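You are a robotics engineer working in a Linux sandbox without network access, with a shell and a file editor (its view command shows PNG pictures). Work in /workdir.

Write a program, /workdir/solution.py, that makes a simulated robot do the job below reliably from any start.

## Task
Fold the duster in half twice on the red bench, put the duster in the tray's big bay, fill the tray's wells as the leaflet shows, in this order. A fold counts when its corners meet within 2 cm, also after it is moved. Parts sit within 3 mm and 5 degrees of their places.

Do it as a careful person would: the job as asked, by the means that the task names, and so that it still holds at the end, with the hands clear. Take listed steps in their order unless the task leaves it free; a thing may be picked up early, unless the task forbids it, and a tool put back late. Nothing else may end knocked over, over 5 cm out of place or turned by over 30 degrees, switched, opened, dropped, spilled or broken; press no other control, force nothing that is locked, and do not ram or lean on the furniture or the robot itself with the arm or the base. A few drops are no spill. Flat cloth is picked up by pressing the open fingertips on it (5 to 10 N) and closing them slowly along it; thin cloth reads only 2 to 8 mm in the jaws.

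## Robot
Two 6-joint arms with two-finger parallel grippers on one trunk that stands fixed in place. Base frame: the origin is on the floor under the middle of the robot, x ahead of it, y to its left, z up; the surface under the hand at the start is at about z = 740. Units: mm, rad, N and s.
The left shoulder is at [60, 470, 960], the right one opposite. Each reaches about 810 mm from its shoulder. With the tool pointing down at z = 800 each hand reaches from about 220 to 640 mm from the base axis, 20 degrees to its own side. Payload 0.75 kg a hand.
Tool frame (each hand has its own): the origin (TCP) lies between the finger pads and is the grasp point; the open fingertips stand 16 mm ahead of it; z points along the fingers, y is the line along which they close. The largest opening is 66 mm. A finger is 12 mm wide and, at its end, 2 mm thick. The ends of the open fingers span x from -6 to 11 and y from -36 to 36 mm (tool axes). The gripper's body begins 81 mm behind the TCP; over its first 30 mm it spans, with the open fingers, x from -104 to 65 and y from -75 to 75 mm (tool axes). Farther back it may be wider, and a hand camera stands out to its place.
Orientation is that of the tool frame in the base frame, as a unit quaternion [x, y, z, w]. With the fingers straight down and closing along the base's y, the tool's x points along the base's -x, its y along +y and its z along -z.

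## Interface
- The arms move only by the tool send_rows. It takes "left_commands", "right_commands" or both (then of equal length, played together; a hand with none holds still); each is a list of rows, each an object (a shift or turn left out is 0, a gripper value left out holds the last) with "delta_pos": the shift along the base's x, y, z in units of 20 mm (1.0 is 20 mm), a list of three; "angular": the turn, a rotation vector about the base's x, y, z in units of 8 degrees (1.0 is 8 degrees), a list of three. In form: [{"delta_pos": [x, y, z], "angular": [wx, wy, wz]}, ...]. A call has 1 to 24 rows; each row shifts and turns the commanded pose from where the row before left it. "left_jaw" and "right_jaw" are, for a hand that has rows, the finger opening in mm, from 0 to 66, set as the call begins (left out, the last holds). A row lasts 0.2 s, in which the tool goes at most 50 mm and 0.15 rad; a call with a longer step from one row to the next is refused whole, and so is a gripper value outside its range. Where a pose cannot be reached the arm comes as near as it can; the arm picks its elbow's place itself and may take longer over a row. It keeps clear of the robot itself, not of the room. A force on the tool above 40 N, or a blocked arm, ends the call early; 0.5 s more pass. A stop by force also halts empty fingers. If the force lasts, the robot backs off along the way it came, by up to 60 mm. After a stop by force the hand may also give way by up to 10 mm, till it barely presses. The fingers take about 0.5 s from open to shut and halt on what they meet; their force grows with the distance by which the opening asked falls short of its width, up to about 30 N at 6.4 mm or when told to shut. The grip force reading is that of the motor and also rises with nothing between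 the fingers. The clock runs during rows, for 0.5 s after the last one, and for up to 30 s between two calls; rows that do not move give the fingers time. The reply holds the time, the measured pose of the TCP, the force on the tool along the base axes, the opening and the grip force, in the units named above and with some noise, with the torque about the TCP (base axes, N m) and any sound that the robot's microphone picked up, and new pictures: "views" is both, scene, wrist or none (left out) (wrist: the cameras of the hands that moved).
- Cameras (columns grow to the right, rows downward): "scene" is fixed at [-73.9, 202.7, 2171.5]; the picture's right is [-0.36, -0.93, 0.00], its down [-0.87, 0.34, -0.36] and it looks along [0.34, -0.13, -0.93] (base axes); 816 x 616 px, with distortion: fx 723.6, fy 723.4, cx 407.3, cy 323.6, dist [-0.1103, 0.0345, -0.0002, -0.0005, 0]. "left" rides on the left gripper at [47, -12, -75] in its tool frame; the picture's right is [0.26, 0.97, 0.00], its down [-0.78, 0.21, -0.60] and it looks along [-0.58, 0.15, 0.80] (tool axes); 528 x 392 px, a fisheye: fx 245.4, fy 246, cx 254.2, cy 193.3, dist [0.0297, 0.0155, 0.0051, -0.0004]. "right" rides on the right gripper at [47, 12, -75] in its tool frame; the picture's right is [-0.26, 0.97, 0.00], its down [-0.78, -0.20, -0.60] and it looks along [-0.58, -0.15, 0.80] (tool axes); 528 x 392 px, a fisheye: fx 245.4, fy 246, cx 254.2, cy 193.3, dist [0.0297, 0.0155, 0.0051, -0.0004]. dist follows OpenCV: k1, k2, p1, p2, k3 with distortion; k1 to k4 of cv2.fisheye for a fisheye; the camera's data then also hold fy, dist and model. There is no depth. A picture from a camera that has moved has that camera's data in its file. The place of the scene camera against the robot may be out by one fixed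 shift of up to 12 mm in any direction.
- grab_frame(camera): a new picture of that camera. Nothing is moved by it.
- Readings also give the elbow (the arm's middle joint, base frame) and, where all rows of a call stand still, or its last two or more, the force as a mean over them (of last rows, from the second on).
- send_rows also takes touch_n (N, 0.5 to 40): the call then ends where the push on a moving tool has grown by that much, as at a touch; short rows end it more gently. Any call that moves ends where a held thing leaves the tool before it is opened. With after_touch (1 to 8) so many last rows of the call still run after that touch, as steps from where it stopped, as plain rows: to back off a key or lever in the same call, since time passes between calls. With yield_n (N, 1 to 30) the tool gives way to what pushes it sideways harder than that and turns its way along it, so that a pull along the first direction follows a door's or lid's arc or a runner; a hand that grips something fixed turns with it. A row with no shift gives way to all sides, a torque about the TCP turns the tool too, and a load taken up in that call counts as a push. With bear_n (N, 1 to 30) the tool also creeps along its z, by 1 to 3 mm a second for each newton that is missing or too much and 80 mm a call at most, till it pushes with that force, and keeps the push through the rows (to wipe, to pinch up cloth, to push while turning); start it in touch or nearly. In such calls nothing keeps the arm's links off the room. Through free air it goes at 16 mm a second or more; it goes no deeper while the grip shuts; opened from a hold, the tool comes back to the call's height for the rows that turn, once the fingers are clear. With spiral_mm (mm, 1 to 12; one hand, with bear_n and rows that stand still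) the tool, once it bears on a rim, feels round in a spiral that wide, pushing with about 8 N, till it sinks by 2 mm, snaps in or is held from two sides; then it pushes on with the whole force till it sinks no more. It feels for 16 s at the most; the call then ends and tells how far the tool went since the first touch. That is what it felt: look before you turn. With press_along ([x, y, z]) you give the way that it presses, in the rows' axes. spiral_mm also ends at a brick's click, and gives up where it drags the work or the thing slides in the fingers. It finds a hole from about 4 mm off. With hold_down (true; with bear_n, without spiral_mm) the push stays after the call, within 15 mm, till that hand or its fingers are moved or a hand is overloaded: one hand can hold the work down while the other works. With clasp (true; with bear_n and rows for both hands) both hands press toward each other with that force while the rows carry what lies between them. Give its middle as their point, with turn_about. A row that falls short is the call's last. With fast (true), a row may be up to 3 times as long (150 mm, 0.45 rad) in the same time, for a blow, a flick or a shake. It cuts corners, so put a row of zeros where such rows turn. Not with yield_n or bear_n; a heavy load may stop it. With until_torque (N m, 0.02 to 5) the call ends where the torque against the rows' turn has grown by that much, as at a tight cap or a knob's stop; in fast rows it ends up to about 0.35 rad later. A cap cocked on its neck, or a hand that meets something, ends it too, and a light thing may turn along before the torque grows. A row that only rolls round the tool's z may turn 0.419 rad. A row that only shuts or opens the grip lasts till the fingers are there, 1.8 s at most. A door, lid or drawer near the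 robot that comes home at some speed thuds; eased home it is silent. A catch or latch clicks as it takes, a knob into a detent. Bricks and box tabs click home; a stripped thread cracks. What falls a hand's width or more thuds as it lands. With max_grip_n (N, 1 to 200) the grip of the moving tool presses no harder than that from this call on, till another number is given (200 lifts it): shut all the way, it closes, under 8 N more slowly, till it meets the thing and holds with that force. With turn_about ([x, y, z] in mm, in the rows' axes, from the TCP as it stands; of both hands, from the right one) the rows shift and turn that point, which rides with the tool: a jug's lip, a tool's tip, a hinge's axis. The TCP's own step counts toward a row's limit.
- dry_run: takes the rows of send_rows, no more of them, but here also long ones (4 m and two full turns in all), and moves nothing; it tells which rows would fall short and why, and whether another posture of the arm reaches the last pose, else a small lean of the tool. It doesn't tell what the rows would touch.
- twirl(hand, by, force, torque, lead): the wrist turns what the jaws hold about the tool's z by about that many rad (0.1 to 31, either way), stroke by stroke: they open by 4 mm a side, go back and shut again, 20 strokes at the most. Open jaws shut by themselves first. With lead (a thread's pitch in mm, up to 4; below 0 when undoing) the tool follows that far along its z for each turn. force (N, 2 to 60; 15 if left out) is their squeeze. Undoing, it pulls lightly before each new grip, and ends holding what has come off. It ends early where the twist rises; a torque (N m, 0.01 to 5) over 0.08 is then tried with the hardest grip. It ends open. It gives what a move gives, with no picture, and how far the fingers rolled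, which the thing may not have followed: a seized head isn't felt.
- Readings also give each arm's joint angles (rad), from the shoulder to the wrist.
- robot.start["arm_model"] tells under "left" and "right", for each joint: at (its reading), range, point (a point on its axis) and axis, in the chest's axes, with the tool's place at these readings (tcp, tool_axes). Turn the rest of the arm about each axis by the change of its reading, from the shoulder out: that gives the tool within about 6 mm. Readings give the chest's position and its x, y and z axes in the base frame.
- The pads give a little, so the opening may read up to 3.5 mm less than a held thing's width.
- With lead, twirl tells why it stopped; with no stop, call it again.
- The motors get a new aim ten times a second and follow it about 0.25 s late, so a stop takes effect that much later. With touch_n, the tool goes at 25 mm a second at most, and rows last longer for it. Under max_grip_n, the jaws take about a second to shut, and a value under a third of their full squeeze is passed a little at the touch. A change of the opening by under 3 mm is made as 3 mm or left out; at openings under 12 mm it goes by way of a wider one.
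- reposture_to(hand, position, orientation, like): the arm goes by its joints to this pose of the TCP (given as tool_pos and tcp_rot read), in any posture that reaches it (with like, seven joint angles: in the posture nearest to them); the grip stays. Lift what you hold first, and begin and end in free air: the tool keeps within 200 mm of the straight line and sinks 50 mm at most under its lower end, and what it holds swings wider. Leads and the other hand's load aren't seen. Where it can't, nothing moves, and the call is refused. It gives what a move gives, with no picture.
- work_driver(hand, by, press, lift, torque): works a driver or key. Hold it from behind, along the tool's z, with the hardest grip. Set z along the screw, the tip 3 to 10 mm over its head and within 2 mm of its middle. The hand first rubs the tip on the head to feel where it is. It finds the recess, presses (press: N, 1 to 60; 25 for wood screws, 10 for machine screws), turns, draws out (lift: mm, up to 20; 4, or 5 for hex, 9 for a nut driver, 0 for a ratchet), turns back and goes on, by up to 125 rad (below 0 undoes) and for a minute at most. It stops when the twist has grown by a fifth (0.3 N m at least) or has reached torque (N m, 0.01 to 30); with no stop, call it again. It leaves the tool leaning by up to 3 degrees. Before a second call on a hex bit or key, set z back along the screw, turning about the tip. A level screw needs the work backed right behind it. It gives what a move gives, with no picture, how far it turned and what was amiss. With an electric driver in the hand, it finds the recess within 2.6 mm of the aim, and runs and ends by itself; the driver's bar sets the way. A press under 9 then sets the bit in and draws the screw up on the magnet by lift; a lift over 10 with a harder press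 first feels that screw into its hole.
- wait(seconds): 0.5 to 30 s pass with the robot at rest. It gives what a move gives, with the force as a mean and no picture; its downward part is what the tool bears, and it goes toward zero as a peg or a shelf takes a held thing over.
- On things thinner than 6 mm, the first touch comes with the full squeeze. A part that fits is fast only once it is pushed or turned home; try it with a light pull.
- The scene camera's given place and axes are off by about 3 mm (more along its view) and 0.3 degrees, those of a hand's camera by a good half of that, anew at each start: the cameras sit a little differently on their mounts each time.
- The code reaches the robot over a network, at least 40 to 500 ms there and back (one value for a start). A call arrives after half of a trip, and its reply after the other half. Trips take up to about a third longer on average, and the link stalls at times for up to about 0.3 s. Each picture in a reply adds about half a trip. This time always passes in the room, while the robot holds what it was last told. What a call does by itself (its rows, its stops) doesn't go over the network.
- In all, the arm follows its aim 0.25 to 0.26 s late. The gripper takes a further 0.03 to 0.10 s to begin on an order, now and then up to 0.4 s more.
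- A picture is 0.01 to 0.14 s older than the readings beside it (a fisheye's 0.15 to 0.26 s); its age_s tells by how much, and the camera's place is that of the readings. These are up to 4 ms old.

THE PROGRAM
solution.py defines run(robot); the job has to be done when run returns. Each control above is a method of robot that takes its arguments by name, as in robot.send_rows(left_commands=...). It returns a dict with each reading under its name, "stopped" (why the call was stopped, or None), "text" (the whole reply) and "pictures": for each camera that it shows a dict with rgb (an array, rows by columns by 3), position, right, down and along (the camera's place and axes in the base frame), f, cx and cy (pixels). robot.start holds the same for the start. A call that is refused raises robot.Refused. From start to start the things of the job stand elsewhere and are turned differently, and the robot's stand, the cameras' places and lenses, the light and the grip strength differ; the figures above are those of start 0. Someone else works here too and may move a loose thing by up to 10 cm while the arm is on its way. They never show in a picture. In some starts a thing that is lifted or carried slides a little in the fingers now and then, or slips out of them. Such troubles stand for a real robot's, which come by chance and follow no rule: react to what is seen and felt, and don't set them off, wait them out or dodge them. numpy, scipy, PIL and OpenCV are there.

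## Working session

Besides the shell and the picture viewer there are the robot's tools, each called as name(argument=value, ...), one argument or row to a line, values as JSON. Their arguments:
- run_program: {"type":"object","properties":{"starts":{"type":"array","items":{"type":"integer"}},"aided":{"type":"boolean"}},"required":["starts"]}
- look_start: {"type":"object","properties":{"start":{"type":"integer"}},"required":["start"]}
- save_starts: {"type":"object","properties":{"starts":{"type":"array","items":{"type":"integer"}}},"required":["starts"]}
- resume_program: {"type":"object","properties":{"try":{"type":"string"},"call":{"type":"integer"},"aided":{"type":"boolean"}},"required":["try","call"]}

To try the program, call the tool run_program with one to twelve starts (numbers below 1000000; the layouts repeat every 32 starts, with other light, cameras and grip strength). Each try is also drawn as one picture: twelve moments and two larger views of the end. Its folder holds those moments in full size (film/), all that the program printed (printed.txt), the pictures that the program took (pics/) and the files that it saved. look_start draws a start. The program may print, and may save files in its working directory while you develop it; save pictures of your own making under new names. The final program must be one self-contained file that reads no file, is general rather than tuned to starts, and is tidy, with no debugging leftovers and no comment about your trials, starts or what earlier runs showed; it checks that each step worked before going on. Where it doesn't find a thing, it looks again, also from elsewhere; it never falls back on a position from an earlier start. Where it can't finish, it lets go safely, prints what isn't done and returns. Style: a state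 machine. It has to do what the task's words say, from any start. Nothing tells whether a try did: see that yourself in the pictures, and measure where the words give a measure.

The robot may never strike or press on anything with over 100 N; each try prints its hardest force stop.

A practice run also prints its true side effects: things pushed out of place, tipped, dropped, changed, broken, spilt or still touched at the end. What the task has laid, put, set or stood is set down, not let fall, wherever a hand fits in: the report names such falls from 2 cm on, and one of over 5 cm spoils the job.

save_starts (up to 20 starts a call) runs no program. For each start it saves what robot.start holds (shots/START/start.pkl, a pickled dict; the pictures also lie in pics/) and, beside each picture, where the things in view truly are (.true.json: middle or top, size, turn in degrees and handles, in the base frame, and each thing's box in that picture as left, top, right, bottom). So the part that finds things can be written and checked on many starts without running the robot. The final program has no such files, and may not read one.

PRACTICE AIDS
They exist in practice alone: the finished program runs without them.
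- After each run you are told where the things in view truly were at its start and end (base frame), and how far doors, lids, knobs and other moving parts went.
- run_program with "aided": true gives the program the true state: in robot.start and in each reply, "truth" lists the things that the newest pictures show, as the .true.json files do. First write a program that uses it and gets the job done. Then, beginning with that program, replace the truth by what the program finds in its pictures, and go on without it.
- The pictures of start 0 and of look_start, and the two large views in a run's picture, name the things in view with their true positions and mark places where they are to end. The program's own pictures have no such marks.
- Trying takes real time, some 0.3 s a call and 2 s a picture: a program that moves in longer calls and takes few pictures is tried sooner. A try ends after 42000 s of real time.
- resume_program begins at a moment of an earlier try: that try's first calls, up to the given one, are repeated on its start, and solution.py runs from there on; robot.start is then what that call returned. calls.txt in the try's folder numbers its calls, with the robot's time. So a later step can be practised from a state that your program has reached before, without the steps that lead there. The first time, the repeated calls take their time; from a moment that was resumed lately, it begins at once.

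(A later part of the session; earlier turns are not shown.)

```bash
cd /workdir/dev; cat src/40_cloth.py src/45_fold.py
```

```text
# ---------------------------------------------------------------- seeing the duster

DUSTER = 310.0
CLOTH_Z = BENCH_Z + 2
CLOTH_GRID = Grid((170, 860), (-560, 400), 1.5)


def largest_patch(mask):
    count, labels, stats, _ = cv2.connectedComponentsWithStats(mask.astype(np.uint8))
    return labels == 1 + np.argmax(stats[1:, cv2.CC_STAT_AREA]) if count > 1 else mask > 0


def cloth_pixels(view, site):
    """Where a picture shows the duster, and where the bare bench.

    Its sheen is as pale as the tray's wood, so pale pixels count only off the tray.
    """
    rgb = cv2.GaussianBlur(balanced(view), (0, 0), 0.8)
    red, yellow = hues(rgb)
    tint = (red > 0.02) & (red < 0.32) & (rgb[..., 0] > 32)
    sure = cv2.morphologyEx(np.uint8(tint & (yellow > 0.58)), cv2.MORPH_OPEN, disc(1))
    pale = np.uint8(tint & (yellow > 0.26) & (rgb[..., 0] > 90))
    blot_out(pale, view, to_world(site.tray, box_corners(
        *((-side / 2 - 4, side / 2 + 4) for side in TRAY_SIZE), (BENCH_Z, TRAY_RIM_Z + 3))))
    cloth = (cv2.dilate(sure, disc(1)) > 0) & (yellow > 0.45) | (cv2.erode(pale, disc(1)) > 0)
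    return np.uint8(cloth), np.uint8(is_bench(rgb) & ~cloth)


@dataclass
class Corner:
    point: np.ndarray
    angle: float
    sides: np.ndarray       # the two directions in which the outline leaves it
    index: int

    @property
    def inward(self):
        return unit(self.sides.sum(0))


class Outline:
    """The duster's outline on the bench, carved out of several views."""

    def __init__(self, views, site, z=CLOTH_Z):
        points = CLOTH_GRID.points(z)
        seen, cloth, bench = np.zeros((3,) + points.shape[:2])
        for view in views:
            layers = np.dstack([view.clear, *cloth_pixels(view, site)]) * view.clear[..., None]
            layers = view.sample(layers.astype(np.float32), points) > 0.5
            seen, cloth, bench = seen + layers[..., 0], cloth + layers[..., 1], bench + layers[..., 2]
        self.bare = (bench > 0).astype(np.uint8)
        mask = ((2 * cloth >= np.maximum(seen, 1)) & (bench == 0)
                & (outside_by(to_local(site.tray, points), *WELL_BAY) > 0)).astype(np.uint8)
        self.mask = ndimage.binary_fill_holes(
            largest_patch(cv2.morphologyEx(mask, cv2.MORPH_CLOSE, disc(2)))).astype(np.uint8)
        self.area = self.mask.sum() * CLOTH_GRID.step ** 2
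        if self.area < 1000:
            raise Trouble("the duster is not in view")
        cells = cv2.findContours(self.mask, cv2.RETR_EXTERNAL, cv2.CHAIN_APPROX_NONE)[0][0][:, 0]
        loop = ndimage.gaussian_filter1d(CLOTH_GRID.place(cells), 1.0, axis=0, mode="wrap")
        run = np.r_[0, np.cumsum(norm(np.diff(loop, axis=0)))]
        marks = np.arange(run[-1])
        self.points = np.c_[np.interp(marks, run, loop[:, 0]), np.interp(marks, run, loop[:, 1]),
                            np.full(len(marks), z)]
        self.middle = points[self.mask > 0].mean(0)

    def covers(self, points):
        return sample(self.mask, CLOTH_GRID.cell(np.atleast_2d(points)), cv2.INTER_NEAREST) > 0

    def stretch(self, start, end):
        return self.points[np.arange(start, end) % len(self.points)]

    def corners(self, widest=135 * DEG):
        """The convex corners, with their sides fitted as straight lines."""
        ahead, behind = (unit(np.roll(self.points, k, 0) - self.points) for k in (-18, 18))
        angles = np.arccos(np.clip((ahead * behind).sum(1), -1, 1))
        angles[~self.covers(self.points + unit(ahead + behind) * 6)] = np.pi
        found = []
        for i in np.flatnonzero((angles == ndimage.minimum_filter1d(angles, 31, mode="wrap"))
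                                & (angles < widest)):
            runs = self.stretch(i + 5, i + 32), self.stretch(i - 31, i - 4)[::-1]
            sides = unit([run[14:].mean(0) - run[:13].mean(0) for run in runs])
            angle = np.arccos(np.clip(sides[0] @ sides[1], -1, 1))
            found.append(Corner(self.points[i] - unit(sides.sum(0)) * 2.5, angle, sides, i))
        return found

    def is_free(self, corner):
        """Whether the bare bench shows round a corner, so that no shadow of the robot cuts it."""
        around = corner.point + 10 * np.array([-corner.inward, *-corner.sides])
        return sample(self.bare, CLOTH_GRID.cell(around), cv2.INTER_NEAREST).sum() >= 2

    def corner_near(self, point, inward, within):
        """The free corner that faces this way and lies nearest to a point, or None."""
        corners = [corner for corner in self.corners() if self.is_free(corner)
                   and corner.inward @ inward > 0.6 and norm((corner.point - point)[:2]) < within]
        return min(corners, key=lambda corner: norm(corner.point - point), default=None)

    def sides(self, length, slack):
        """Pairs of square corners with a straight edge of about this length between them, each
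        as (fault, left, right) for someone who looks across that edge onto the duster."""
        found = []
        for left, right in itertools.permutations(self.corners(), 2):
            way = unit(left.point - right.point)
            across = np.cross(way, UP)
            edge = np.linspace(left.point, right.point, 12)[1:-1]
            skews = [np.arccos(np.clip(corner.inward @ unit(across + way * sign), -1, 1))
                     for corner, sign in ((left, -1), (right, 1))]
            fault = max(abs(norm(left.point - right.point) - length) / slack, max(skews) / (28 * DEG),
                        *(abs(corner.angle - 85 * DEG) / (30 * DEG) for corner in (left, right)))
            if (fault < 1 and self.covers(edge + across * 30).all()
                    and self.covers(edge - across * 25).sum() < 2):
                found.append((fault, left, right))
        return sorted(found, key=lambda side: side[0])

    def box(self):
        """The short and the long side of the smallest rectangle round it."""
        return sorted(cv2.minAreaRect(np.float32(self.points[:, :2]))[1])


def see_duster(rig, site, target=None, z=CLOTH_Z):
    """Look at the duster with both hands, then from above with the arms out of the way."""
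    target = np.array([site.front + 190, site.lane, z]) if target is None else target
    travel(rig, {arm: arm.gazing((min(target[0], 430), site.lane + arm.side * 210, 1080), target,
                                 below=14 * DEG) for arm in rig.arms},
           jaws=dict.fromkeys(rig.arms, OPEN))
    views = [rig.look(arm) for arm in rig.arms]
    travel(rig, {arm: arm.rest for arm in rig.arms})
    outline = Outline(views + [rig.overview()], site, z)
    dbg("see", outline.area / DUSTER ** 2, np.array(outline.box()), [(*k.point[:2].astype(int).tolist(), round(k.angle / DEG)) for k in outline.corners()])
    keep("outline", outline)
    return outline
# ---------------------------------------------------------------- handling the duster

ONE_PLY_GAP = 44.0      # openings that gather a corner of the spread and of the folded duster
TWO_PLY_GAP = 54.0
PINCH_DEPTH = 0.45      # how far inside a corner the fingertips meet, as a share of that opening
EMPTY_GAP = 0.6         # shut jaws with nothing between them read less
PRESS_N = 8.5           # as read, with the joints' friction
HANDS_APART = 18.0


def tip_of(arm):
    return arm.p + arm.axes[:, 2] * TIP


def press(rig, poses):
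    """Press fingertips on the bench in these poses (arm -> pose), keeping the jaws level."""
    def aim(arm, force):
        q = arm.as_read(*poses[arm])[2]
        p, axes = arm.offset(*poses[arm], q, -arm.give(q, HAND_LENGTH + TIP) * force)
        return p, turn(along(yaw_of(axes)) * rolls[arm]) @ axes

    forces, rolls = dict.fromkeys(poses, 7.0), dict.fromkeys(poses, 0.0)
    for _ in range(5):
        rig.move({arm: [aim(arm, force)] for arm, force in forces.items()}, speed=50, free=False, rest=2)
        dbg("   press", [(a.name[0], round(a.force[2]), round(a.axes[2, 1] / DEG, 1), round(tip_of(a)[2], 1)) for a in forces])
        forces = {arm: force + 3 * (arm.force[2] < PRESS_N) for arm, force in forces.items()
                  if arm.force[2] < PRESS_N or abs(arm.axes[2, 1]) > 0.45 * DEG}
        for arm in forces:
            rolls[arm] -= 0.8 * arm.axes[2, 1]
        if not forces:
            return


def pinch_poses(arm, site, point, ridge, gap, price=lambda yaw: 0.0):
    """(cost, pose) of the poses whose open fingertips both touch the bench at a point, the best
    first: upright, and shutting across the heading ridge."""
    found, point = [], at_height(point, BENCH_Z + 1)
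    for yaw, pitch in itertools.product(ridge + np.arange(0, 360, 12) * DEG,
                                        np.arange(-28, 50, 7) * DEG):
        cost = 2 * wrap(yaw - ridge, np.pi) ** 2 + 0.5 * abs(pitch) + price(yaw)
        pose = pitched(point, yaw, pitch, TIP)
        if cost < 6 and room(pose, gap, site.blocks()) > 5 and arm.reaches(*pose):
            found.append((cost, pose))
    return sorted(found, key=lambda choice: choice[0])


def check_holding(arms):
    for arm in arms:
        if arm.gap < EMPTY_GAP:
            raise Trouble(f"the {arm.name} hand does not hold the duster")


@dataclass
class Pinch:
    """How a hand holds a corner of the duster."""
    offset: np.ndarray      # from the fingertips to the corner, in the hand's heading
    twist: float            # the hand's heading less that of the corner's diagonal
    gap: float              # the opening that gathered it

    @property
    def depth(self):
        """From the corner to the fingertips, along and across the corner's diagonal."""
        return -rot_z(self.twist) @ self.offset


def pinch(rig, site, poses, corners, gap):
    """Pinch up the duster at poses (arm -> pose), following corners (arm -> corner) as a close
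    look shows them. Gives the Pinch of each of these corners."""
    travel(rig, {arm: aloft(arm, shifted(pose, UP * 12 - pose[1][:, 2] * 38), 0)
                 for arm, pose in poses.items()}, jaws=dict.fromkeys(poses, OPEN))
    poses, corners = dict(poses), dict(corners)
    for arm in poses:
        outline = Outline([rig.look(arm)], site)
        if arm in corners:
            corner = outline.corner_near(corners[arm].point, corners[arm].inward, 30) or corners[arm]
            dbg("   close look", arm.name, corner.point - corners[arm].point, round(corner.angle / DEG))
            poses[arm], corners[arm] = shifted(poses[arm], corner.point - corners[arm].point), corner
        if not outline.covers(poses[arm][0] + poses[arm][1][:, 2] * TIP + BALL * 6).any():
            raise Trouble("the duster is not where it was")
    rig.move({arm: [shifted(pose, UP * 18)] for arm, pose in poses.items()},
             jaws=dict.fromkeys(poses, gap))
    press(rig, poses)
    pinches = {arm: Pinch(at_height(corner.point - tip_of(arm), 0) @ rot_z(yaw_of(arm.axes)),
                          wrap(yaw_of(arm.axes) - heading(corner.inward)), gap)
               for arm, corner in corners.items()}
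    dbg("   pressed", [(a.name[0], round(yaw_of(a.axes) / DEG), round(norm(tilt_of(a.axes)) / DEG), a.p - p[0], a.force.round(), a in pinches and (pinches[a].depth[:2], round(pinches[a].twist / DEG))) for a, p in poses.items()])
    rig.grip(dict.fromkeys(poses, 0), rows=6, max_grip_n=40)
    rig.move({arm: [shifted(pose, UP * 20)] for arm, pose in poses.items()}, speed=80)
    dbg("   pinched", [arm.gap for arm in poses], [rig.look(arm) and "" for arm in poses])
    keep("truth", "pinched")
    check_holding(poses)
    return pinches


def leaning_off(arm, tip, other_tip, angle):
    """The tilt that takes a hand's body away from the other hand."""
    return leaning(heading(along(arm.bearing(tip)) + unit(other_tip - tip) * 1.2), angle)


class Hold:
    """Both hands holding an edge of the duster.

    The yaws are their headings when that edge runs along y. The upright hands lean as little
    as they can, and with level jaws.
    """

    def __init__(self, rig, site, span, yaws, pinches=None, upright=()):
        self.rig, self.site, self.span, self.yaws = rig, site, span, yaws
        self.pinches, self.upright = pinches, upright

    @classmethod
    def by_corners(cls, rig, site, width, pinches, upright):
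        diagonals = {arm: -arm.side * np.pi / 4 for arm in pinches}
        span = width + sum((rot_z(diagonals[arm]) @ pinches[arm].depth)[1] * arm.side for arm in pinches)
        return cls(rig, site, span, {arm: diagonals[arm] + pinches[arm].twist for arm in pinches},
                   pinches, upright)

    def poses(self, tips, swing=0.0):
        """Poses with the fingertips at tips, leaning apart and off the robot as they must."""
        blocks = self.site.fixtures()
        for lean, back in sorted(itertools.product(np.arange(0, 76, 5) * DEG,
                                                   np.arange(0, 31, 10) * DEG),
                                 key=lambda choice: choice[0] + 3 * choice[1]):
            poses = {}
            for arm, tip in tips.items():
                bearing = arm.bearing(tip)
                yaw = bearing + np.clip(wrap(self.yaws[arm] + swing - bearing), -2.7, 2.7)
                tilt = (leaning(yaw, max(lean - 35 * DEG, 0)) if arm in self.upright else
                        leaning_off(arm, tip, tips[self.rig.other(arm)], min(lean, 50 * DEG)))
                poses[arm] = arm.eased(tip, yaw, tilt + leaning(np.pi, back), tip=TIP)
            if (all(pose and room(pose, 25, blocks) > 3 for pose in poses.values())
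                    and apart(poses, 25) > HANDS_APART):
                return poses
        raise Trouble("the hands have no room to hold the duster there")

    def go(self, *steps, speed=100.0, rest=1):
        done = self.rig.move({arm: [step[arm] for step in steps] for arm in self.rig.arms},
                             speed, rest=rest)
        check_holding(self.rig.arms)
        if not done:
            raise Trouble(f"the duster could not be moved: {self.rig.halt}")

    def at(self, x, y, z, swing=0.0, slack=0.0):
        half = along(swing + np.pi / 2) * (self.span - slack) / 2
        return self.poses({arm: np.array([x, y, z]) + half * arm.side for arm in self.rig.arms}, swing)

    def lift(self, length, y):
        """Raise the edge till the duster hangs, turning it to run along y."""
        left, right = (tip_of(arm) for arm in self.rig.arms)
        start, swing = (left + right) / 2, wrap(heading(left - right) - np.pi / 2)
        end = np.array([max(self.site.front + 60, 360), y, BENCH_Z + length + 30])
        slack = max(self.span - norm(left - right), 0)
        stages = [(0.35, 0.35, 0), (0.8, 0.75, 0)] + [
            (1, 1, turned) for turned in np.linspace(0, 1, 2 + int(abs(swing) / 0.35))[1:]]
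        self.go(*(self.at(*(start + (end - start) * [share, share, rise]), swing * (1 - turned),
                          slack * (1 - turned)) for share, rise, turned in stages), speed=120)

    def draw_on(self, length, y, inset, height):
        """Let the duster hang in front of the bench and draw it on over the edge, which smooths
        it, till its free end lies inset from that edge and the hands are at this height."""
        front = self.site.front
        self.go(self.at(front - 28, y, BENCH_Z + length + 35), rest=3)
        self.go(self.at(front - 28, y, BENCH_Z + length - 80),
                self.at(front + 90, y, BENCH_Z + height + 30),
                self.at(front + inset + length - 10 - 0.65 * height, y, BENCH_Z + height), speed=90)

    def release(self, arms):
        self.rig.grip(dict.fromkeys(arms, 24), rows=4)
        self.withdraw(arms)

    def withdraw(self, arms):
        self.rig.move({arm: [aloft(arm, shifted(arm.aim, UP * 55), 0)] for arm in arms}, speed=90, rest=2)

    def lay_down(self):
        self.go(self.poses({arm: at_height(tip_of(arm) + [0.6 * (tip_of(arm)[2] - BENCH_Z), 0, 0],
                                           BENCH_Z + 14) for arm in self.rig.arms}), speed=70)
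        self.release(self.rig.arms)

    def over(self, corners, back, height):
        """Poses that hold the pinched corners over those on the bench, drawn back along x."""
        swing = wrap(heading(corners[self.rig.left] - corners[self.rig.right]) - np.pi / 2)
        tips = {arm: at_height(corners[arm] - rot_z(self.yaws[arm] + swing) @ pinch.offset
                               + along(swing) * back, BENCH_Z + height)
                for arm, pinch in self.pinches.items()}
        excess = tips[self.rig.left] - tips[self.rig.right]
        excess = unit(excess) * max(norm(excess) - self.span - 4, 0) / 2
        return self.poses({arm: tip - excess * arm.side for arm, tip in tips.items()}, swing)

    def free_corners(self, expected, within):
        """The corners of the end that lies on the bench, as the hands over it see them."""
        views = {arm: self.rig.look(arm) for arm in self.rig.arms}
        found = {arm: Outline([view], self.site).corner_near(
            expected[arm], along(-arm.side * np.pi / 4), within) for arm, view in views.items()}
        if not all(found.values()):
            outline = Outline([*views.values(), self.rig.overview()], self.site)
            dbg("   own views", [bool(k) for k in found.values()])
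            found = {arm: corner or outline.corner_near(expected[arm], along(-arm.side * np.pi / 4), within)
                     for arm, corner in found.items()}
        dbg("   free corners", [k and (k.point, round(k.angle / DEG)) for k in found.values()])
        keep("truth", "free")
        return found if all(found.values()) else None

    def fold_back(self, width, y, inset):
        """Bring the held corners back onto the free ones; False if these don't lie flat."""
        rig = self.rig
        ends = {arm: np.array([self.site.front + inset, y + arm.side * width / 2, CLOTH_Z])
                for arm in rig.arms}
        self.go(self.over(ends, 110, 125), self.over(ends, 50, 100), rest=2)
        corners = self.free_corners(ends, 95)
        if (not corners or abs(norm(corners[rig.left].point - corners[rig.right].point) - width) > 22
                or max(corner.angle for corner in corners.values()) > 115 * DEG):
            return False
        ends = {arm: corner.point for arm, corner in corners.items()}
        self.go(self.over(ends, 25, 40), speed=80, rest=2)
        corners = self.free_corners(ends, 20) or corners
        ends = {arm: corner.point for arm, corner in corners.items()}
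        self.go(self.over(ends, 0, 20), speed=50)
        self.go(self.over(ends, 0, 6), speed=40)
        dbg("   placed", [tip_of(arm) for arm in rig.arms], [round(norm(tilt_of(arm.axes)) / DEG) for arm in rig.arms], [rig.look(arm) and "" for arm in rig.arms])
        keep("truth", "placed")
        self.release(rig.arms)
        dbg("   released", [rig.look(arm) and "" for arm in rig.arms])
        keep("truth", "released")
        return True


def corner_poses(arm, site, corner, gap, backward=1.5):
    """The pinch_poses at a corner, with a price on those whose camera faces off the duster."""
    return pinch_poses(arm, site, corner.point + corner.inward * gap * PINCH_DEPTH,
                       heading(corner.inward), gap,
                       lambda yaw: backward * (along(yaw) @ corner.inward < 0.2))


def pinch_beside(rig, site, arm, corner, gap):
    """Pinch a corner while the other hand holds on."""
    pose = next((pose for _, pose in corner_poses(arm, site, corner, gap)
                 if all(apart({arm: shifted(pose, UP * rise), rig.other(arm): rig.other(arm).aim}, OPEN) > HANDS_APART
                        for rise in (0, 50, 100))), None)
    if pose is None:
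        raise Trouble(f"the {arm.name} hand can't get at the duster's corner")
    return pinch(rig, site, {arm: pose}, {arm: corner}, gap)


def take_side(rig, site, outline):
    """Pinch the handiest side of the spread duster by its corners; None if there is none."""
    plans = []
    for fault, *corners in outline.sides(DUSTER - 5, 25)[:4]:
        choices = [corner_poses(arm, site, corner, ONE_PLY_GAP) for arm, corner in zip(rig.arms, corners)]
        if all(choices) and unit(corners[0].point - corners[1].point)[1] > -0.55:
            plans.append((3 * fault + sum(choice[0][0] for choice in choices),
                          [choice[0][1] for choice in choices], corners))
    if not plans:
        return None
    _, poses, corners = min(plans, key=lambda plan: plan[0])
    dbg("take side", len(plans), _, corners[0].point, corners[1].point)
    pinches = pinch(rig, site, dict(zip(rig.arms, poses)), dict(zip(rig.arms, corners)), ONE_PLY_GAP)
    return Hold.by_corners(rig, site, DUSTER, pinches, rig.arms)


def take_end(rig, site, outline):
    """Pinch an end of the once folded duster: first its folded corner, then the two loose
    ones, which lie toward the robot."""
    plans = []
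    for _, *side in outline.sides(DUSTER / 2, 30):
        corners = dict(zip(rig.arms, side))
        lead, other = sorted(corners, key=lambda arm: corners[arm].point[0])
        choices = [corner_poses(other, site, corners[other], TWO_PLY_GAP, backward=0),
                   corner_poses(lead, site, corners[lead], TWO_PLY_GAP)]
        if all(choices):
            plans.append((choices[0][0][0] + choices[1][0][0], choices[0][0][1], lead, other, corners))
    if not plans:
        raise Trouble("no end of the folded duster is within reach")
    _, pose, lead, other, corners = min(plans, key=lambda plan: plan[0])
    dbg("take end", len(plans), _, lead.name, corners[lead].point, corners[other].point)
    pinches = pinch(rig, site, {other: pose}, {other: corners[other]}, TWO_PLY_GAP)
    tip = tip_of(other)
    asides = (other.eased(tip, yaw_of(other.axes), leaning_off(other, tip, corners[lead].point, lean * DEG),
                          tip=TIP) for lean in (55, 45, 35))
    rig.move({other: [next((pose for pose in asides if pose and room(pose, 0, site.blocks()) > 5),
                           other.aim)]})
    pinches.update(pinch_beside(rig, site, lead, corners[lead], TWO_PLY_GAP))
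    return Hold.by_corners(rig, site, norm(corners[lead].point - corners[other].point), pinches, [lead])


def fold(hold, width, y):
    """Fold a held duster in half; False if it had to be laid down unfolded."""
    inset = max(30, 305 - hold.site.front)
    for last in (False, False, True):
        hold.lift(DUSTER, y)
        hold.draw_on(DUSTER, y, inset, 120)
        if not last and hold.fold_back(width, y, inset):
            return True
    hold.lay_down()
    return False


def edge_spots(outline):
    """Places just inside the outline, a hand's width from a corner: (fault, point, inward)."""
    spots = []
    for corner, sign in itertools.product(outline.corners(), (1, -1)):
        run = outline.stretch(corner.index + sign * 75 - 15, corner.index + sign * 75 + 15)
        point, way = run.mean(0), unit(run[-1] - run[0])
        inward = np.cross(UP, way) * (1 if outline.covers(point + np.cross(UP, way) * 8)[0] else -1)
        bend = abs(unit(point - corner.point) @ inward) + (75 - norm(point - corner.point)) / 30
        spots.append((bend + abs(corner.angle - 85 * DEG), point + inward * 12, inward))
    return spots


def pinch_nearest_corner(rig, site, arm, middle):
    """Have a hand pinch the corner of the duster that lies nearest to the robot."""
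    travel(rig, {arm: arm.gazing(middle + [-10, arm.side * 150, 210], middle, below=5 * DEG)},
           jaws={arm: OPEN})
    outline = Outline([rig.look(arm), rig.overview()], site)
    keep("outline", outline)
    corner = min(filter(outline.is_free, outline.corners(150 * DEG)),
                 key=lambda corner: corner.point[0], default=None)
    if corner is None:
        raise Trouble("the duster trails no corner")
    dbg("nearest corner", corner.point, corner.angle / DEG)
    return pinch_beside(rig, site, arm, corner, ONE_PLY_GAP)


def shake_out(rig, site, outline, attempt):
    """Open a heaped duster.

    Hung from a point beside one corner, it trails the opposite corner. Stretched between these
    two it falls in a lopsided fold that bares a third corner, next to the second.
    """
    front, y = site.front, site.lane
    spots = sorted(edge_spots(outline), key=lambda spot: spot[0] + (spot[1][1] - y) / 400)
    for _, point, inward in spots[attempt % 3:] + spots:
        first = rig.right if point[1] < y + 40 else rig.left
        poses = pinch_poses(first, site, point, heading(inward), 40)
        if poses:
            break
    else:
        raise Trouble("the duster lies out of reach")
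    dbg("first grip", first.name, point)
    pinch(rig, site, {first: poses[0][1]}, {}, 40)
    second, yaw = rig.other(first), yaw_of(first.axes)

    def dangle(x, y, z):
        return first.eased(np.array([x, y, z]), yaw, most=80 * DEG, tip=TIP)

    lane = first.side * 30 + y / 2
    route = [dangle(min(outline.middle[0], 480), (outline.middle[1] + point[1]) / 2, BENCH_Z + 240),
             dangle(front + 60, lane, BENCH_Z + 420), dangle(front - 50, lane, BENCH_Z + 420),
             dangle(front - 25, lane, BENCH_Z + 230), dangle(front + 120, lane, BENCH_Z + 170),
             dangle(max(front, 270) + 330, lane + first.side * 40, BENCH_Z + 130)]
    if not all(route) or not rig.move({first: route}, speed=110):
        raise Trouble("the duster could not be lifted")
    check_holding([first])
    pinches = pinch_nearest_corner(rig, site, second, np.array([front + 130, lane, CLOTH_Z]))
    hold = Hold(rig, site, min(norm(tip_of(first) - tip_of(second)) + 25, 350),
                {first: yaw, second: -second.side * np.pi / 2})
    hold.lift(245, y + 15)
    hold.draw_on(245, y + 15, max(50, 330 - front), 50)
    hold.release([first])
    pinches.update(pinch_nearest_corner(rig, site, first, np.array([front + 110, y, CLOTH_Z])))
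    hold = Hold.by_corners(rig, site, DUSTER, pinches, rig.arms)
    dbg("spans", hold.span, norm(tip_of(first) - tip_of(second)))
    hold.span = min(hold.span, norm(tip_of(first) - tip_of(second)) + 15)
    return hold


def stow(rig, site, corner):
    """Take the folded duster by its four corners and draw it into the big bay."""
    arm = rig.right
    poses = pinch_poses(arm, site, corner.point + corner.inward * 26, heading(corner.inward), OPEN,
                        lambda yaw: 0.5 * (along(yaw) @ corner.inward < 0))
    if not poses:
        raise Trouble("the folded duster lies out of reach")
    pinch(rig, site, {arm: poses[0][1]}, {arm: corner}, OPEN)
    way = along(site.tray[2] - np.pi / 4)
    yaw = yaw_of(arm.axes) + heading(-way) - heading(corner.inward)
    end = site.on_tray(*BIG_BAY[:2], TRAY_FLOOR_Z) + way * 88
    start = tip_of(arm) + corner.inward * 70
    route = [arm.eased(at_height(start, BENCH_Z + 250), yaw_of(arm.axes), tip=TIP)] + [
        arm.eased(end - way * back + UP * height, yaw, tip=TIP)
        for back, height in ((260, 245), (170, 185), (90, 115), (25, 55), (0, 14))]
    if not all(route) or not rig.move({arm: route}, speed=100):
        raise Trouble("the duster could not be carried to the tray")
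    check_holding([arm])
    dbg("   in bay", rig.look(arm) and arm.gap)
    keep("truth", "in bay")
    rig.grip({arm: 30}, rows=4)
    rig.move({arm: [aloft(arm, shifted(arm.aim, UP * 60), 0)]}, speed=80)


def put_down_duster(rig, site):
    """Lay the duster on the bench, however the hands have it."""
    holding = [arm for arm in rig.arms if EMPTY_GAP <= arm.gap < 12]
    for arm in rig.arms:
        if arm not in holding:
            travel(rig, {arm: arm.rest}, jaws={arm: OPEN})
    if not holding:
        return
    if max(tip_of(arm)[2] for arm in holding) > BENCH_Z + 60:
        x, spread = max(site.front, 270), 110 * (len(holding) - 1)
        rig.move({arm: [arm.eased(np.array([x + ahead, site.lane / 2 + arm.side * spread, BENCH_Z + height]),
                                  -arm.side * np.pi / 4, tip=TIP)
                        for ahead, height in ((70, 380), (100, 200), (250, 25))] for arm in holding},
                 speed=110)
    rig.grip(dict.fromkeys(holding, 30), rows=4)
    travel(rig, {arm: arm.rest for arm in holding})
```

```bash
cd /workdir/dev; for f in common.py devtail.py lane.py exp9.py exp6.py exp12.py exp13.py mkcal.py lg.py v1.py v3.py v4.py lib.py; do echo "#### $f"; cat $f; done; head -c 600 cal.py
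```

```text
#### common.py

def tr(robot,tag=''):
    d=robot.truth.get('duster')
    if not d: return
    dbg('TRUTH',tag,np.array(d['own_corners']).astype(int).tolist(),d.get('lies_open'),d['top_z'],{k:v for k,v in d.items() if k not in('name','centre','corners','top_z','own_corners','lies_open','box')})
    return np.array(d['own_corners'])
#### devtail.py


# ---- development only
import pickle as _pk, traceback as _tb, time as _time, base64 as _b64, zlib as _zl
_LOG=[];_TXT=open('log.txt','w');_STATE=[]
def dbg(*a):
    with np.printoptions(precision=1,suppress=True,linewidth=200):
        _TXT.write('[%d] '%(len(_LOG)-1)+' '.join(('%.2f'%x if isinstance(x,(float,np.floating)) else str(x)) for x in a)+'\n');_TXT.flush()
def _pack(r):
    r=dict(r);r.pop('text',None)
    r['pictures']={k:{**p,'rgb':cv2.imencode('.png',np.ascontiguousarray(p['rgb']))[1]} for k,p in r.get('pictures',{}).items()}
    return r
class _Rec:
    n=0
    def __init__(s,robot):
        _Rec.me=s;s._r=robot;s.start=robot.start
        for c in ('left','right','scene'):
            if c not in s.start['pictures']: s.start['pictures'][c]=robot.grab_frame(camera=c)['pictures'][c];_Rec.n+=1
        s.Refused=robot.Refused;_LOG.append(('start',{},_pack(robot.start)));s.truth={};s._t(robot.start)
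    def _t(s,r):
        t=r.get('truth') or []
        for x in (t['things'] if isinstance(t,dict) else t): s.truth[x['name']]=x
    def __getattr__(s,n):
        def f(**k):
            r=getattr(s._r,n)(**k);_LOG.append((n,k,_pack(r)));s._t(r);s.last=r;_Rec.n+=1
            for l in r['text'].split('\n'):
                if l and not l.startswith(('t:','left_','right_','chest','picture','truth','taken')) and 'joints allow' not in l and 'stops so far' not in l: dbg('   >>',l[:250])
            return r
        return f
def _wrap(main):
    def run(robot):
        try: main(_Rec(robot))
        except Exception: dbg(_tb.format_exc());print(_tb.format_exc()[-100:])
        _pk.dump((_LOG,_STATE),open('log.pkl','wb'))
    return run
def keep(*a):
    if a[0] in('outline','truth'):
        d=_Rec.me.truth.get('duster');C=None
        if d:
            C=np.array(d['own_corners']);D=norm(C[:,None]-C)[np.triu_indices(4,1)]
            dbg('   TRUTH',a[1] if a[0]=='truth' else '',C.astype(int).tolist(),d.get('lies_open'),D[D<70].round(),{k:v for k,v in d.items() if k not in('name','centre','corners','top_z','own_corners','lies_open','box')} or '')
        if a[0]=='outline': a=('outline',a[1].points,[(k.point,k.angle) for k in a[1].corners()],C)
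    _STATE.append((len(_LOG)-1,_Rec.n)+a)
def restore(rig,c):
    rig.scene_error=np.array(c[2])
    for a,e in zip(rig.arms,c[3:]): a.error=np.array(e);a.resync()
    return Site(np.array(c[0]),np.array(c[1]))
#### lane.py

def clear_lane(g,site,o):
    L=g.left
    def inway(p,m=0): return (p[0]<site.front+420+m and p[1]<site.lane+240+m) or norm((o.points-p)[:,:2]).min()<80+m
    for n in sorted(WELLS,key=lambda n:-site.parts[n].foot[1]):
        p=site.parts[n].foot
        if not inway(p): continue
        spots=Grid((site.front+60,760),(100,site.bench[1]+600),20).points(BENCH_Z).reshape(-1,3)
        spots=sorted([s for s in spots if not inway(s,25) and 280<norm((s-L.shoulder)[:2])<660],key=lambda s:norm(s-p))
        stand_part(g,site,L,take_part(g,site,L,n,False),spots)
#### exp9.py

def first(g,site,o):
    shakes=0
    for k in range(5):
        ok=False
        try:
            hold=take_side(g,site,o) if o.area>.6*DUSTER**2 else None
            if not hold: shakes+=1;hold=shake_out(g,site,o,shakes-1)
            ok=fold(hold,DUSTER,site.lane)
        except Trouble as e:
            dbg('TROUBLE',e);put_down_duster(g,site)
        o=see_duster(g,site)
        if ok: dbg('STRIP');return o
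def second(g,site,o):
    hold=take_end(g,site,o)
    ok=fold(hold,DUSTER/2,site.lane/2-40);o=see_duster(g,site);dbg('FOLD2',ok)
    if not ok: return
    C=tr(g.robot).mean(0)
    stow(g,site,min(o.corners(),key=lambda k:norm(k.point-C)))
    see_duster(g,site,site.on_tray(63,0),755)
def run(robot):
    g=Rig(robot);L,R=g.arms
    site,views=survey(g)
    for n in WELLS: site.parts[n]=find_part(n,views,site)
    o=see_duster(g,site,site.on_bench(-100,-20))
    clear_lane(g,site,o);travel(g,{L:L.rest})
    o=first(g,site,o)
    if o: second(g,site,o)
#### exp6.py

def run(robot):
    g=Rig(robot);L,R=g.arms
    site,views=survey(g)
    for n in WELLS: site.parts[n]=find_part(n,views,site)
    travel(g,{R:R.rest})
    spots=Grid((site.front+50,560),(-140,60),20).points(BENCH_Z).reshape(-1,3)
    spots=sorted([s for s in spots if R.slack(s+UP*55,attitude(0))>.08],key=lambda s:norm(s[:2]-[370,-20]))
    for n in WELLS:
        try:
            held=take_part(g,site,L,n,False)
            stand_part(g,site,L,held,spots)
            travel(g,{L:L.rest})
            held=take_part(g,site,R,n,True)
            seat_part(g,site,R,held)
            g.look(R);t=robot.truth[n];dbg('RESULT',n,t['centre'],t['yaw'],t['tilt'],robot.truth['wooden kit tray']['centre'])
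        except Trouble as e:
            dbg('TROUBLE',e);g.look(L);g.look(R);g.overview();dbg(robot.truth[n])
            if min(L.gap,R.gap)>8: break
            site.parts.pop(n);travel(g,{a:a.rest for a in g.arms})
    travel(g,{a:a.rest for a in g.arms})
#### exp12.py

GAP=50
def run(robot):
    g,site=resume(robot);L,R=g.arms
    o=see_duster(g,site)
    S=o.sides(150,30);S.sort(key=lambda s:s[1].point[1])
    (_,D,E),(_,B,A)=S[0],S[-1]
    u=unit(A.point+B.point-D.point-E.point);v=np.cross(u,UP);h0=heading(v)
    pose=pitched(at_height(E.point-v*10+u*4,741),h0,0,TIP)
    P=pinch(g,site,{R:pose},{R:E},32)
    tip=tip_of(R)
    asides=(R.eased(tip,h0,leaning_off(R,tip,D.point,lean*DEG),tip=TIP) for lean in (45,40,35,30,25))
    g.move({R:[next(p for p in asides if p and room(p,0,site.blocks())>5)]})
    P.update(pinch_beside(g,site,L,D,GAP))
    s={a:at_height(tip_of(a),740) for a in g.arms};tw=P[L].twist
    def poses(tips,f): return pair_poses(tips,{L:h0+tw*(1-f)+(45-90*f)*DEG,R:h0},{a:a.aim for a in g.arms},site.fixtures(),[L])
    def go(tips,f,speed=80):
        p=poses(tips,f);g.move({a:[p[a]] for a in p},speed,rest=2);V={a:g.look(a) for a in g.arms};keep('truth',f'{L.gap} {R.gap} {[(round(yaw_of(a.axes)/DEG),round(heading(a.axes[:,2])/DEG),round(norm(tilt_of(a.axes))/DEG)) for a in g.arms]}');return V
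    drag=A.point[1]-80
    go({a:s[a]-u*(drag-60)*.6+UP*50 for a in s},.15)
    go({a:s[a]-u*(drag-60)+UP*120 for a in s},.3)
    V=go({a:s[a]+u*(150-drag)+UP*120 for a in s},.5)
    o=Outline([*V.values(),g.overview()],site)
    a2=o.corner_near(A.point-u*drag,A.inward,60);dbg(a2 and a2.point)
    C=tr(robot);a2=C[np.argsort(C[:,2])[:2]].mean(0)
    w=unit(at_height(a2-(D.point-u*drag),0))
    def over(back,h):
        return {L:at_height(a2-rot_z(yaw_of(L.axes))@P[L].offset*.9-w*back,740+h),R:at_height(a2+B.point-A.point-v*12-w*(back+5),740+h)}
    go(over(70,95),.75);go(over(20,50),1);go(over(0,22),1,50);go(over(0,9),1,40)
    g.grip({L:24,R:20},rows=4);keep('truth','open');g.move({a:[aloft(a,shifted(a.aim,UP*55),0)] for a in g.arms},speed=80,rest=2);g.look(L);g.look(R)
    o=see_duster(g,site)
#### exp13.py

def grab(g,site,o):
    L,R=g.arms
    S=o.sides(150,30);S.sort(key=lambda s:s[1].point[1])
    (_,D,E),(_,B,A)=S[0],S[-1]
    u=unit(A.point+B.point-D.point-E.point);v=np.cross(u,UP);h0=heading(v)
    P=pinch_beside(g,site,L,D,52)
    tip=at_height(tip_of(L)+[8,-10,0],762)
    asides=(L.eased(tip,h0+25*DEG,leaning(-70*DEG,lean*DEG),tip=TIP) for lean in (42,38,34,30,25))
    g.move({L:[next(p for p in asides if p and room(p,0,site.blocks())>5)]})
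    pose=next(p for _,p in pinch_poses(R,site,E.point-v*14+u*8,h0,32) if apart({R:p,L:L.aim},40)>15 and apart({R:shifted(p,UP*50),L:L.aim},66)>5)
    P.update(pinch(g,site,{R:pose},{R:E},32))
    return A,B,D,E,u,v,h0,P
def run(robot):
    g,site=resume(robot);L,R=g.arms
    A,B,D,E,u,v,h0,P=grab(g,site,see_duster(g,site));dbg('CALL',_Rec.n)
    s={a:at_height(tip_of(a),740) for a in g.arms};y0=yaw_of(L.axes);y1=h0-45*DEG
    def poses(tips,f): return pair_poses(tips,{L:y0+(y1-y0)*f,R:h0},{a:a.aim for a in g.arms},site.fixtures(),[L])
    def go(tips,f,speed=80):
        p=poses(tips,f);g.move({a:[p[a]] for a in p},speed,rest=2);g.look(L if MODE=='twist' else R);keep('truth',f'{L.gap} {tip_of(L).round()} {[(round(yaw_of(a.axes)/DEG),round(heading(a.axes[:,2])/DEG),round(norm(tilt_of(a.axes))/DEG)) for a in g.arms]}')
    if MODE=='twist':
        drag=A.point[1]-70
        go({a:s[a]-u*(drag-60)*.6+UP*50 for a in s},0)
        go({a:s[a]-u*(drag-70)+UP*120 for a in s},.2)
        go({a:s[a]+u*(150-drag)+UP*120 for a in s},.4)
        w=u;f=1
    else:
        for d,h in((-10,120),(20,230),(70,330),(0,330),(20,290),(80,210),(160,150),(260,110),(170,115)): go({a:s[a]+u*d+UP*h for a in s},0)
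        w=-u;f=-.2
    g.overview();C=tr(robot);a2=C[np.argsort(C[:,2])[:2]].mean(0)
    def over(back,h):
        off=rot_z(yaw_of(L.axes))@P[L].offset*.8
        return {L:at_height(a2-off-w*back,740+h),R:at_height(a2+B.point-A.point-v*12-w*(back+8),740+h)}
    go(over(70,95),.7*f);go(over(20,50),f);go(over(0,22),f,50);go(over(0,11),f,40)
    g.grip({L:20,R:20},rows=4);g.look(L);keep('truth','open');g.move({a:[aloft(a,shifted(a.aim,UP*25-a.aim[1][:,2]*35),0)] for a in g.arms},speed=80,rest=2);g.look(L);g.look(R)
    o=see_duster(g,site)
MODE='twist'
#### mkcal.py
# mkcal.py run:start ... : calibrations keyed by the scene camera's place
import sys
from lib import *
out={}
for a in sys.argv[1:]:
    l=Log(*a.split(':'))
    c=[s for s in l.S if s[2]=='calib'][-1][3:]
    out[round(l.L[0][2]['pictures']['scene']['position'][0],1)]=[np.round(x,4).tolist() for x in c]
open('cal.py','w').write('\nCALIBS='+repr(out)+'''
def resume(robot):
    g=Rig(robot);x=robot.start['pictures']['scene']['position'][0];return g,restore(g,CALIBS[min(CALIBS,key=lambda k:abs(k-x))])
''')
#### lg.py
# lg.py run start [a] [b] [exclude-regex]
import sys,re,glob
r,s=sys.argv[1:3];a=int(sys.argv[3]) if len(sys.argv)>3 else 0;b=int(sys.argv[4]) if len(sys.argv)>4 else 10**9
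ex=sys.argv[5] if len(sys.argv)>5 else 'ZZZZ'
for l in open(f'/workdir/runs/{int(r):03d}_start{s}/log.txt'):
    m=re.match(r'\[(\d+)\] ',l)
    if m: i=int(m[1])
    if a<=i<=b and not re.search(r'\] (find|coarse|fine) |~~~|\^\^\^|'+ex,l) and (m or 'Error' in l or 'Trouble:' in l or 'line' in l): print(re.sub(r' +',' ',l.rstrip()).replace('array','').replace('np.float64','').replace(', ',',')[:260])
#### v1.py
# v1.py run start first last [cam] : picture sheet
import sys
from lib import *
l=Log(sys.argv[1],sys.argv[2]);a,b=int(sys.argv[3]),int(sys.argv[4])
cams=sys.argv[5].split(',') if len(sys.argv)>5 else ['left','right','scene']
ims=[]
for i in range(a,min(b+1,len(l.L))):
    for c in l.L[i][2]['pictures']:
        if c in cams:
            p=l.pic(i,c)
            im=Cam(p).top(180,680,-430,243,742,1.2) if c=='scene' else p['rgb'][::-1,::-1]
            ims.append((im,f'{i}{c[0]}'))
n=len(ims);cols=3 if n<=6 else 4 if n<=12 else 5 if n<=25 else 6
w=1560//cols;h=w*392//528
save('a.png',grid([label(fitto(i,w,h),t) for i,t in ims],cols))
#### v3.py
# v3.py run start:idx[,idx] ... : picture + outline for these views
import sys
from lib import *
import sol
ims=[]
for a in sys.argv[2:]:
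    st,ii=a.split(':');o=Off(sys.argv[1],st);vs=[o.view(int(i)) for i in ii.split(',')]
    v=vs[0];im=v.rgb.copy()
    c,b=sol.cloth_pixels(v,o.site);ov=im.copy();ov[(c>0)&(v.clear>0)]=(255,255,0);ov[(b>0)&(v.clear>0)]=(255,0,0)
    im=cv2.addWeighted(im,.75,ov,.25,0)
    try:
        O=sol.Outline(vs,o.site)
        cv2.polylines(im,[v.project(O.points).astype(np.int32)],1,(0,255,255))
        for k in O.corners(): cv2.circle(im,tuple(v.project(k.point).astype(int).tolist()),4,(0,255,0) if O.is_free(k) else (0,0,255),-1)
    except sol.Trouble as e: print(e)
    ims.append(label(fitto(im[::-1,::-1] if v.fisheye else im,528,392),a))
save('a.png',grid(ims,3))
#### v4.py
# v4.py run:start:idx[:x0,y0,w] ... : enlarged crops
import sys
from lib import *
ims=[];L={}
for a in sys.argv[1:]:
    p=a.split(':');k=(p[0],p[1])
    if k not in L: L[k]=Log(*k)
    x,y,w=map(int,p[3].split(',')) if len(p)>3 else (130,100,260)
    ims.append(label(fitto(L[k].pic(int(p[2]))['rgb'][::-1,::-1][y:y+w,x:x+w],390,390),a))
save('a.png',grid(ims,min(4,len(ims))))
#### lib.py
import pickle,json,numpy as np,cv2
def load(s):
    d=pickle.load(open(f'/workdir/shots/{s}/start.pkl','rb'))
    T={}
    for c in ['left','right','scene']:
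        for t in json.load(open(f'/workdir/shots/{s}/pics/000_{c}.true.json'))['things']: T[t['name']]=t
    return d,T
def loadpic(path):
    p=json.load(open(path[:-4]+'.json')); p['rgb']=cv2.imread(path)[:,:,::-1].copy(); return p
class Cam:
    def __init__(s,p):
        s.p=np.array(p['position'],float); R=np.array([p['right'],p['down'],p['along']],float).T
        u,_,v=np.linalg.svd(R); s.R=u@v
        s.f=np.array([p['f'],p.get('fy',p['f'])]); s.c=np.array([p['cx'],p['cy']]); s.d=np.array(p['dist'],float); s.fish=p['model']=='fisheye'; s.rgb=p['rgb']
        s.K=np.array([[s.f[0],0,s.c[0]],[0,s.f[1],s.c[1]],[0,0,1]])
    def proj(s,P):
        P=np.asarray(P,float); q=(P-s.p)@s.R
        if s.fish:
            r=np.hypot(q[...,0],q[...,1])+1e-9; t=np.arctan2(r,q[...,2]); t2=t*t
            td=t*(1+t2*(s.d[0]+t2*(s.d[1]+t2*(s.d[2]+t2*s.d[3]))))
            return q[...,:2]*(td/r)[...,None]*s.f+s.c
        x=q[...,0]/q[...,2]; y=q[...,1]/q[...,2]; r2=x*x+y*y; k1,k2,p1,p2,k3=s.d
        g=1+r2*(k1+r2*(k2+r2*k3))
        return np.stack([x*g+2*p1*x*y+p2*(r2+2*x*x),y*g+p1*(r2+2*y*y)+2*p2*x*y],-1)*s.f+s.c
    def rays(s,uv):
        uv=np.asarray(uv,float); sh=uv.shape[:-1]; a=uv.reshape(-1,1,2)
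        n=(cv2.fisheye.undistortPoints(a,s.K,s.d) if s.fish else cv2.undistortPoints(a,s.K,s.d)).reshape(-1,2)
        r=np.c_[n,np.ones(len(n))]; r/=np.linalg.norm(r,axis=1)[:,None]
        return (r@s.R.T).reshape(sh+(3,))
    def hit(s,uv,z):
        r=s.rays(uv); return s.p+r*((z-s.p[2])/r[...,2])[...,None]
    def plane(s,o,u,v,w,h,interp=cv2.INTER_CUBIC):
        P=np.asarray(o,float)+np.arange(w)[None,:,None]*np.asarray(u,float)+np.arange(h)[:,None,None]*np.asarray(v,float)
        m=s.proj(P).astype(np.float32)
        return cv2.remap(s.rgb,m[...,0],m[...,1],interp)
    def top(s,x0,x1,y0,y1,z,res=1.):
        return s.plane([x1,y1,z],[0,-res,0],[-res,0,0],int((y1-y0)/res),int((x1-x0)/res))
def save(n,rgb): cv2.imwrite('/workdir/tmp/'+n,np.ascontiguousarray(rgb[:,:,::-1]) if rgb.ndim==3 else rgb)
def grid(ims,n):
    ims=list(ims)
    while len(ims)%n: ims.append(np.zeros_like(ims[0]))
    return np.vstack([np.hstack(ims[i:i+n]) for i in range(0,len(ims),n)])
def label(im,t):
    im=np.ascontiguousarray(im); cv2.putText(im,str(t),(3,14),0,.5,(0,255,255),1); return im
import glob
np.set_printoptions(suppress=True,linewidth=180,precision=2)
def rundir(n,s=None):
    return sorted(glob.glob(f'/workdir/runs/{int(n):03d}_start{s if s is not None else "*"}')+glob.glob(f'/workdir/runs/{int(n):03d}_start{s}_*'))[0]
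class Log:
    def __init__(s,n,st=None):
        s.dir=rundir(n,st);s.L,s.S=pickle.load(open(s.dir+'/log.pkl','rb'))
    def reply(s,i):
        r=dict(s.L[i][2]);r['pictures']={k:{**p,'rgb':cv2.imdecode(p['rgb'],1)} for k,p in r['pictures'].items()};return r
    def pic(s,i,cam=None):
        P=s.reply(i)['pictures'];return P[cam] if cam else next(iter(P.values()))
    def idx(s,cam,a=0,b=10**9): return [i for i,l in enumerate(s.L) if cam in l[2]['pictures'] and a<=i<=b]
def fitto(im,w,h): return cv2.resize(im,(w,h),interpolation=cv2.INTER_AREA if w<im.shape[1] else cv2.INTER_CUBIC)
class Off:
    "offline rig with the calibration of a run"
    def __init__(s,n,st,cal=None):
        import sol,types
        s.l=l=Log(n,st);c=[x for x in (Log(cal,st) if cal else l).S if x[2]=='calib'][-1][3:]
        s.rig=g=sol.Rig(types.SimpleNamespace(start=l.reply(0)))
        g.scene_error=np.array(c[2])
        for a,e in zip(g.arms,c[3:]): a.error=np.array(e)
        s.site=sol.Site(np.array(c[0]),np.array(c[1]))
    def at(s,i):
        while 'left_tool_pos' not in s.l.L[i][2]: i-=1
        for a in s.rig.arms: a.read(s.l.L[i][2]);a.resync()
    def view(s,i):
        s.at(i);c,p=next(iter(s.l.reply(i)['pictures'].items()))
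        return s.rig.scene_view(p) if c=='scene' else getattr(s.rig,c).view(p)

CALIBS={np.float64(-55.5): [[593.381, -2.2162, -0.0039], [470.3815, -307.2814, -0.0038], [-3.1451, -5.2659, -4.1361, -0.2263, -0.1825, -0.2603], [0.2061, 0.1021, -0.726, -1.3773, -0.8003, -2.2579, -0.4588, 0.3426, -0.8999, -0.0956, 0.352, 0.0186, -3.2999, -0.5701, -1.4233, -0.0426, 0.1524, -0.0001], [0.4213, 0.0097, -0.0264, -1.9523, -0.2768, -3.7151, 0.8044, 0.5869, 0.2698, -0.1075, -0.0379, 0.0342, -1.1653, 1.009, 4.5291, -0.1256, -0.2305, -0.0255]], np.float64(186.3): [[645.6501, -55.2705, -0.0111], [520.2239, -359.7604, -0.0109], [0.5991, 1.5579, -13.9726, 0.2211, 0.3216, -0.5755], [0.123
```

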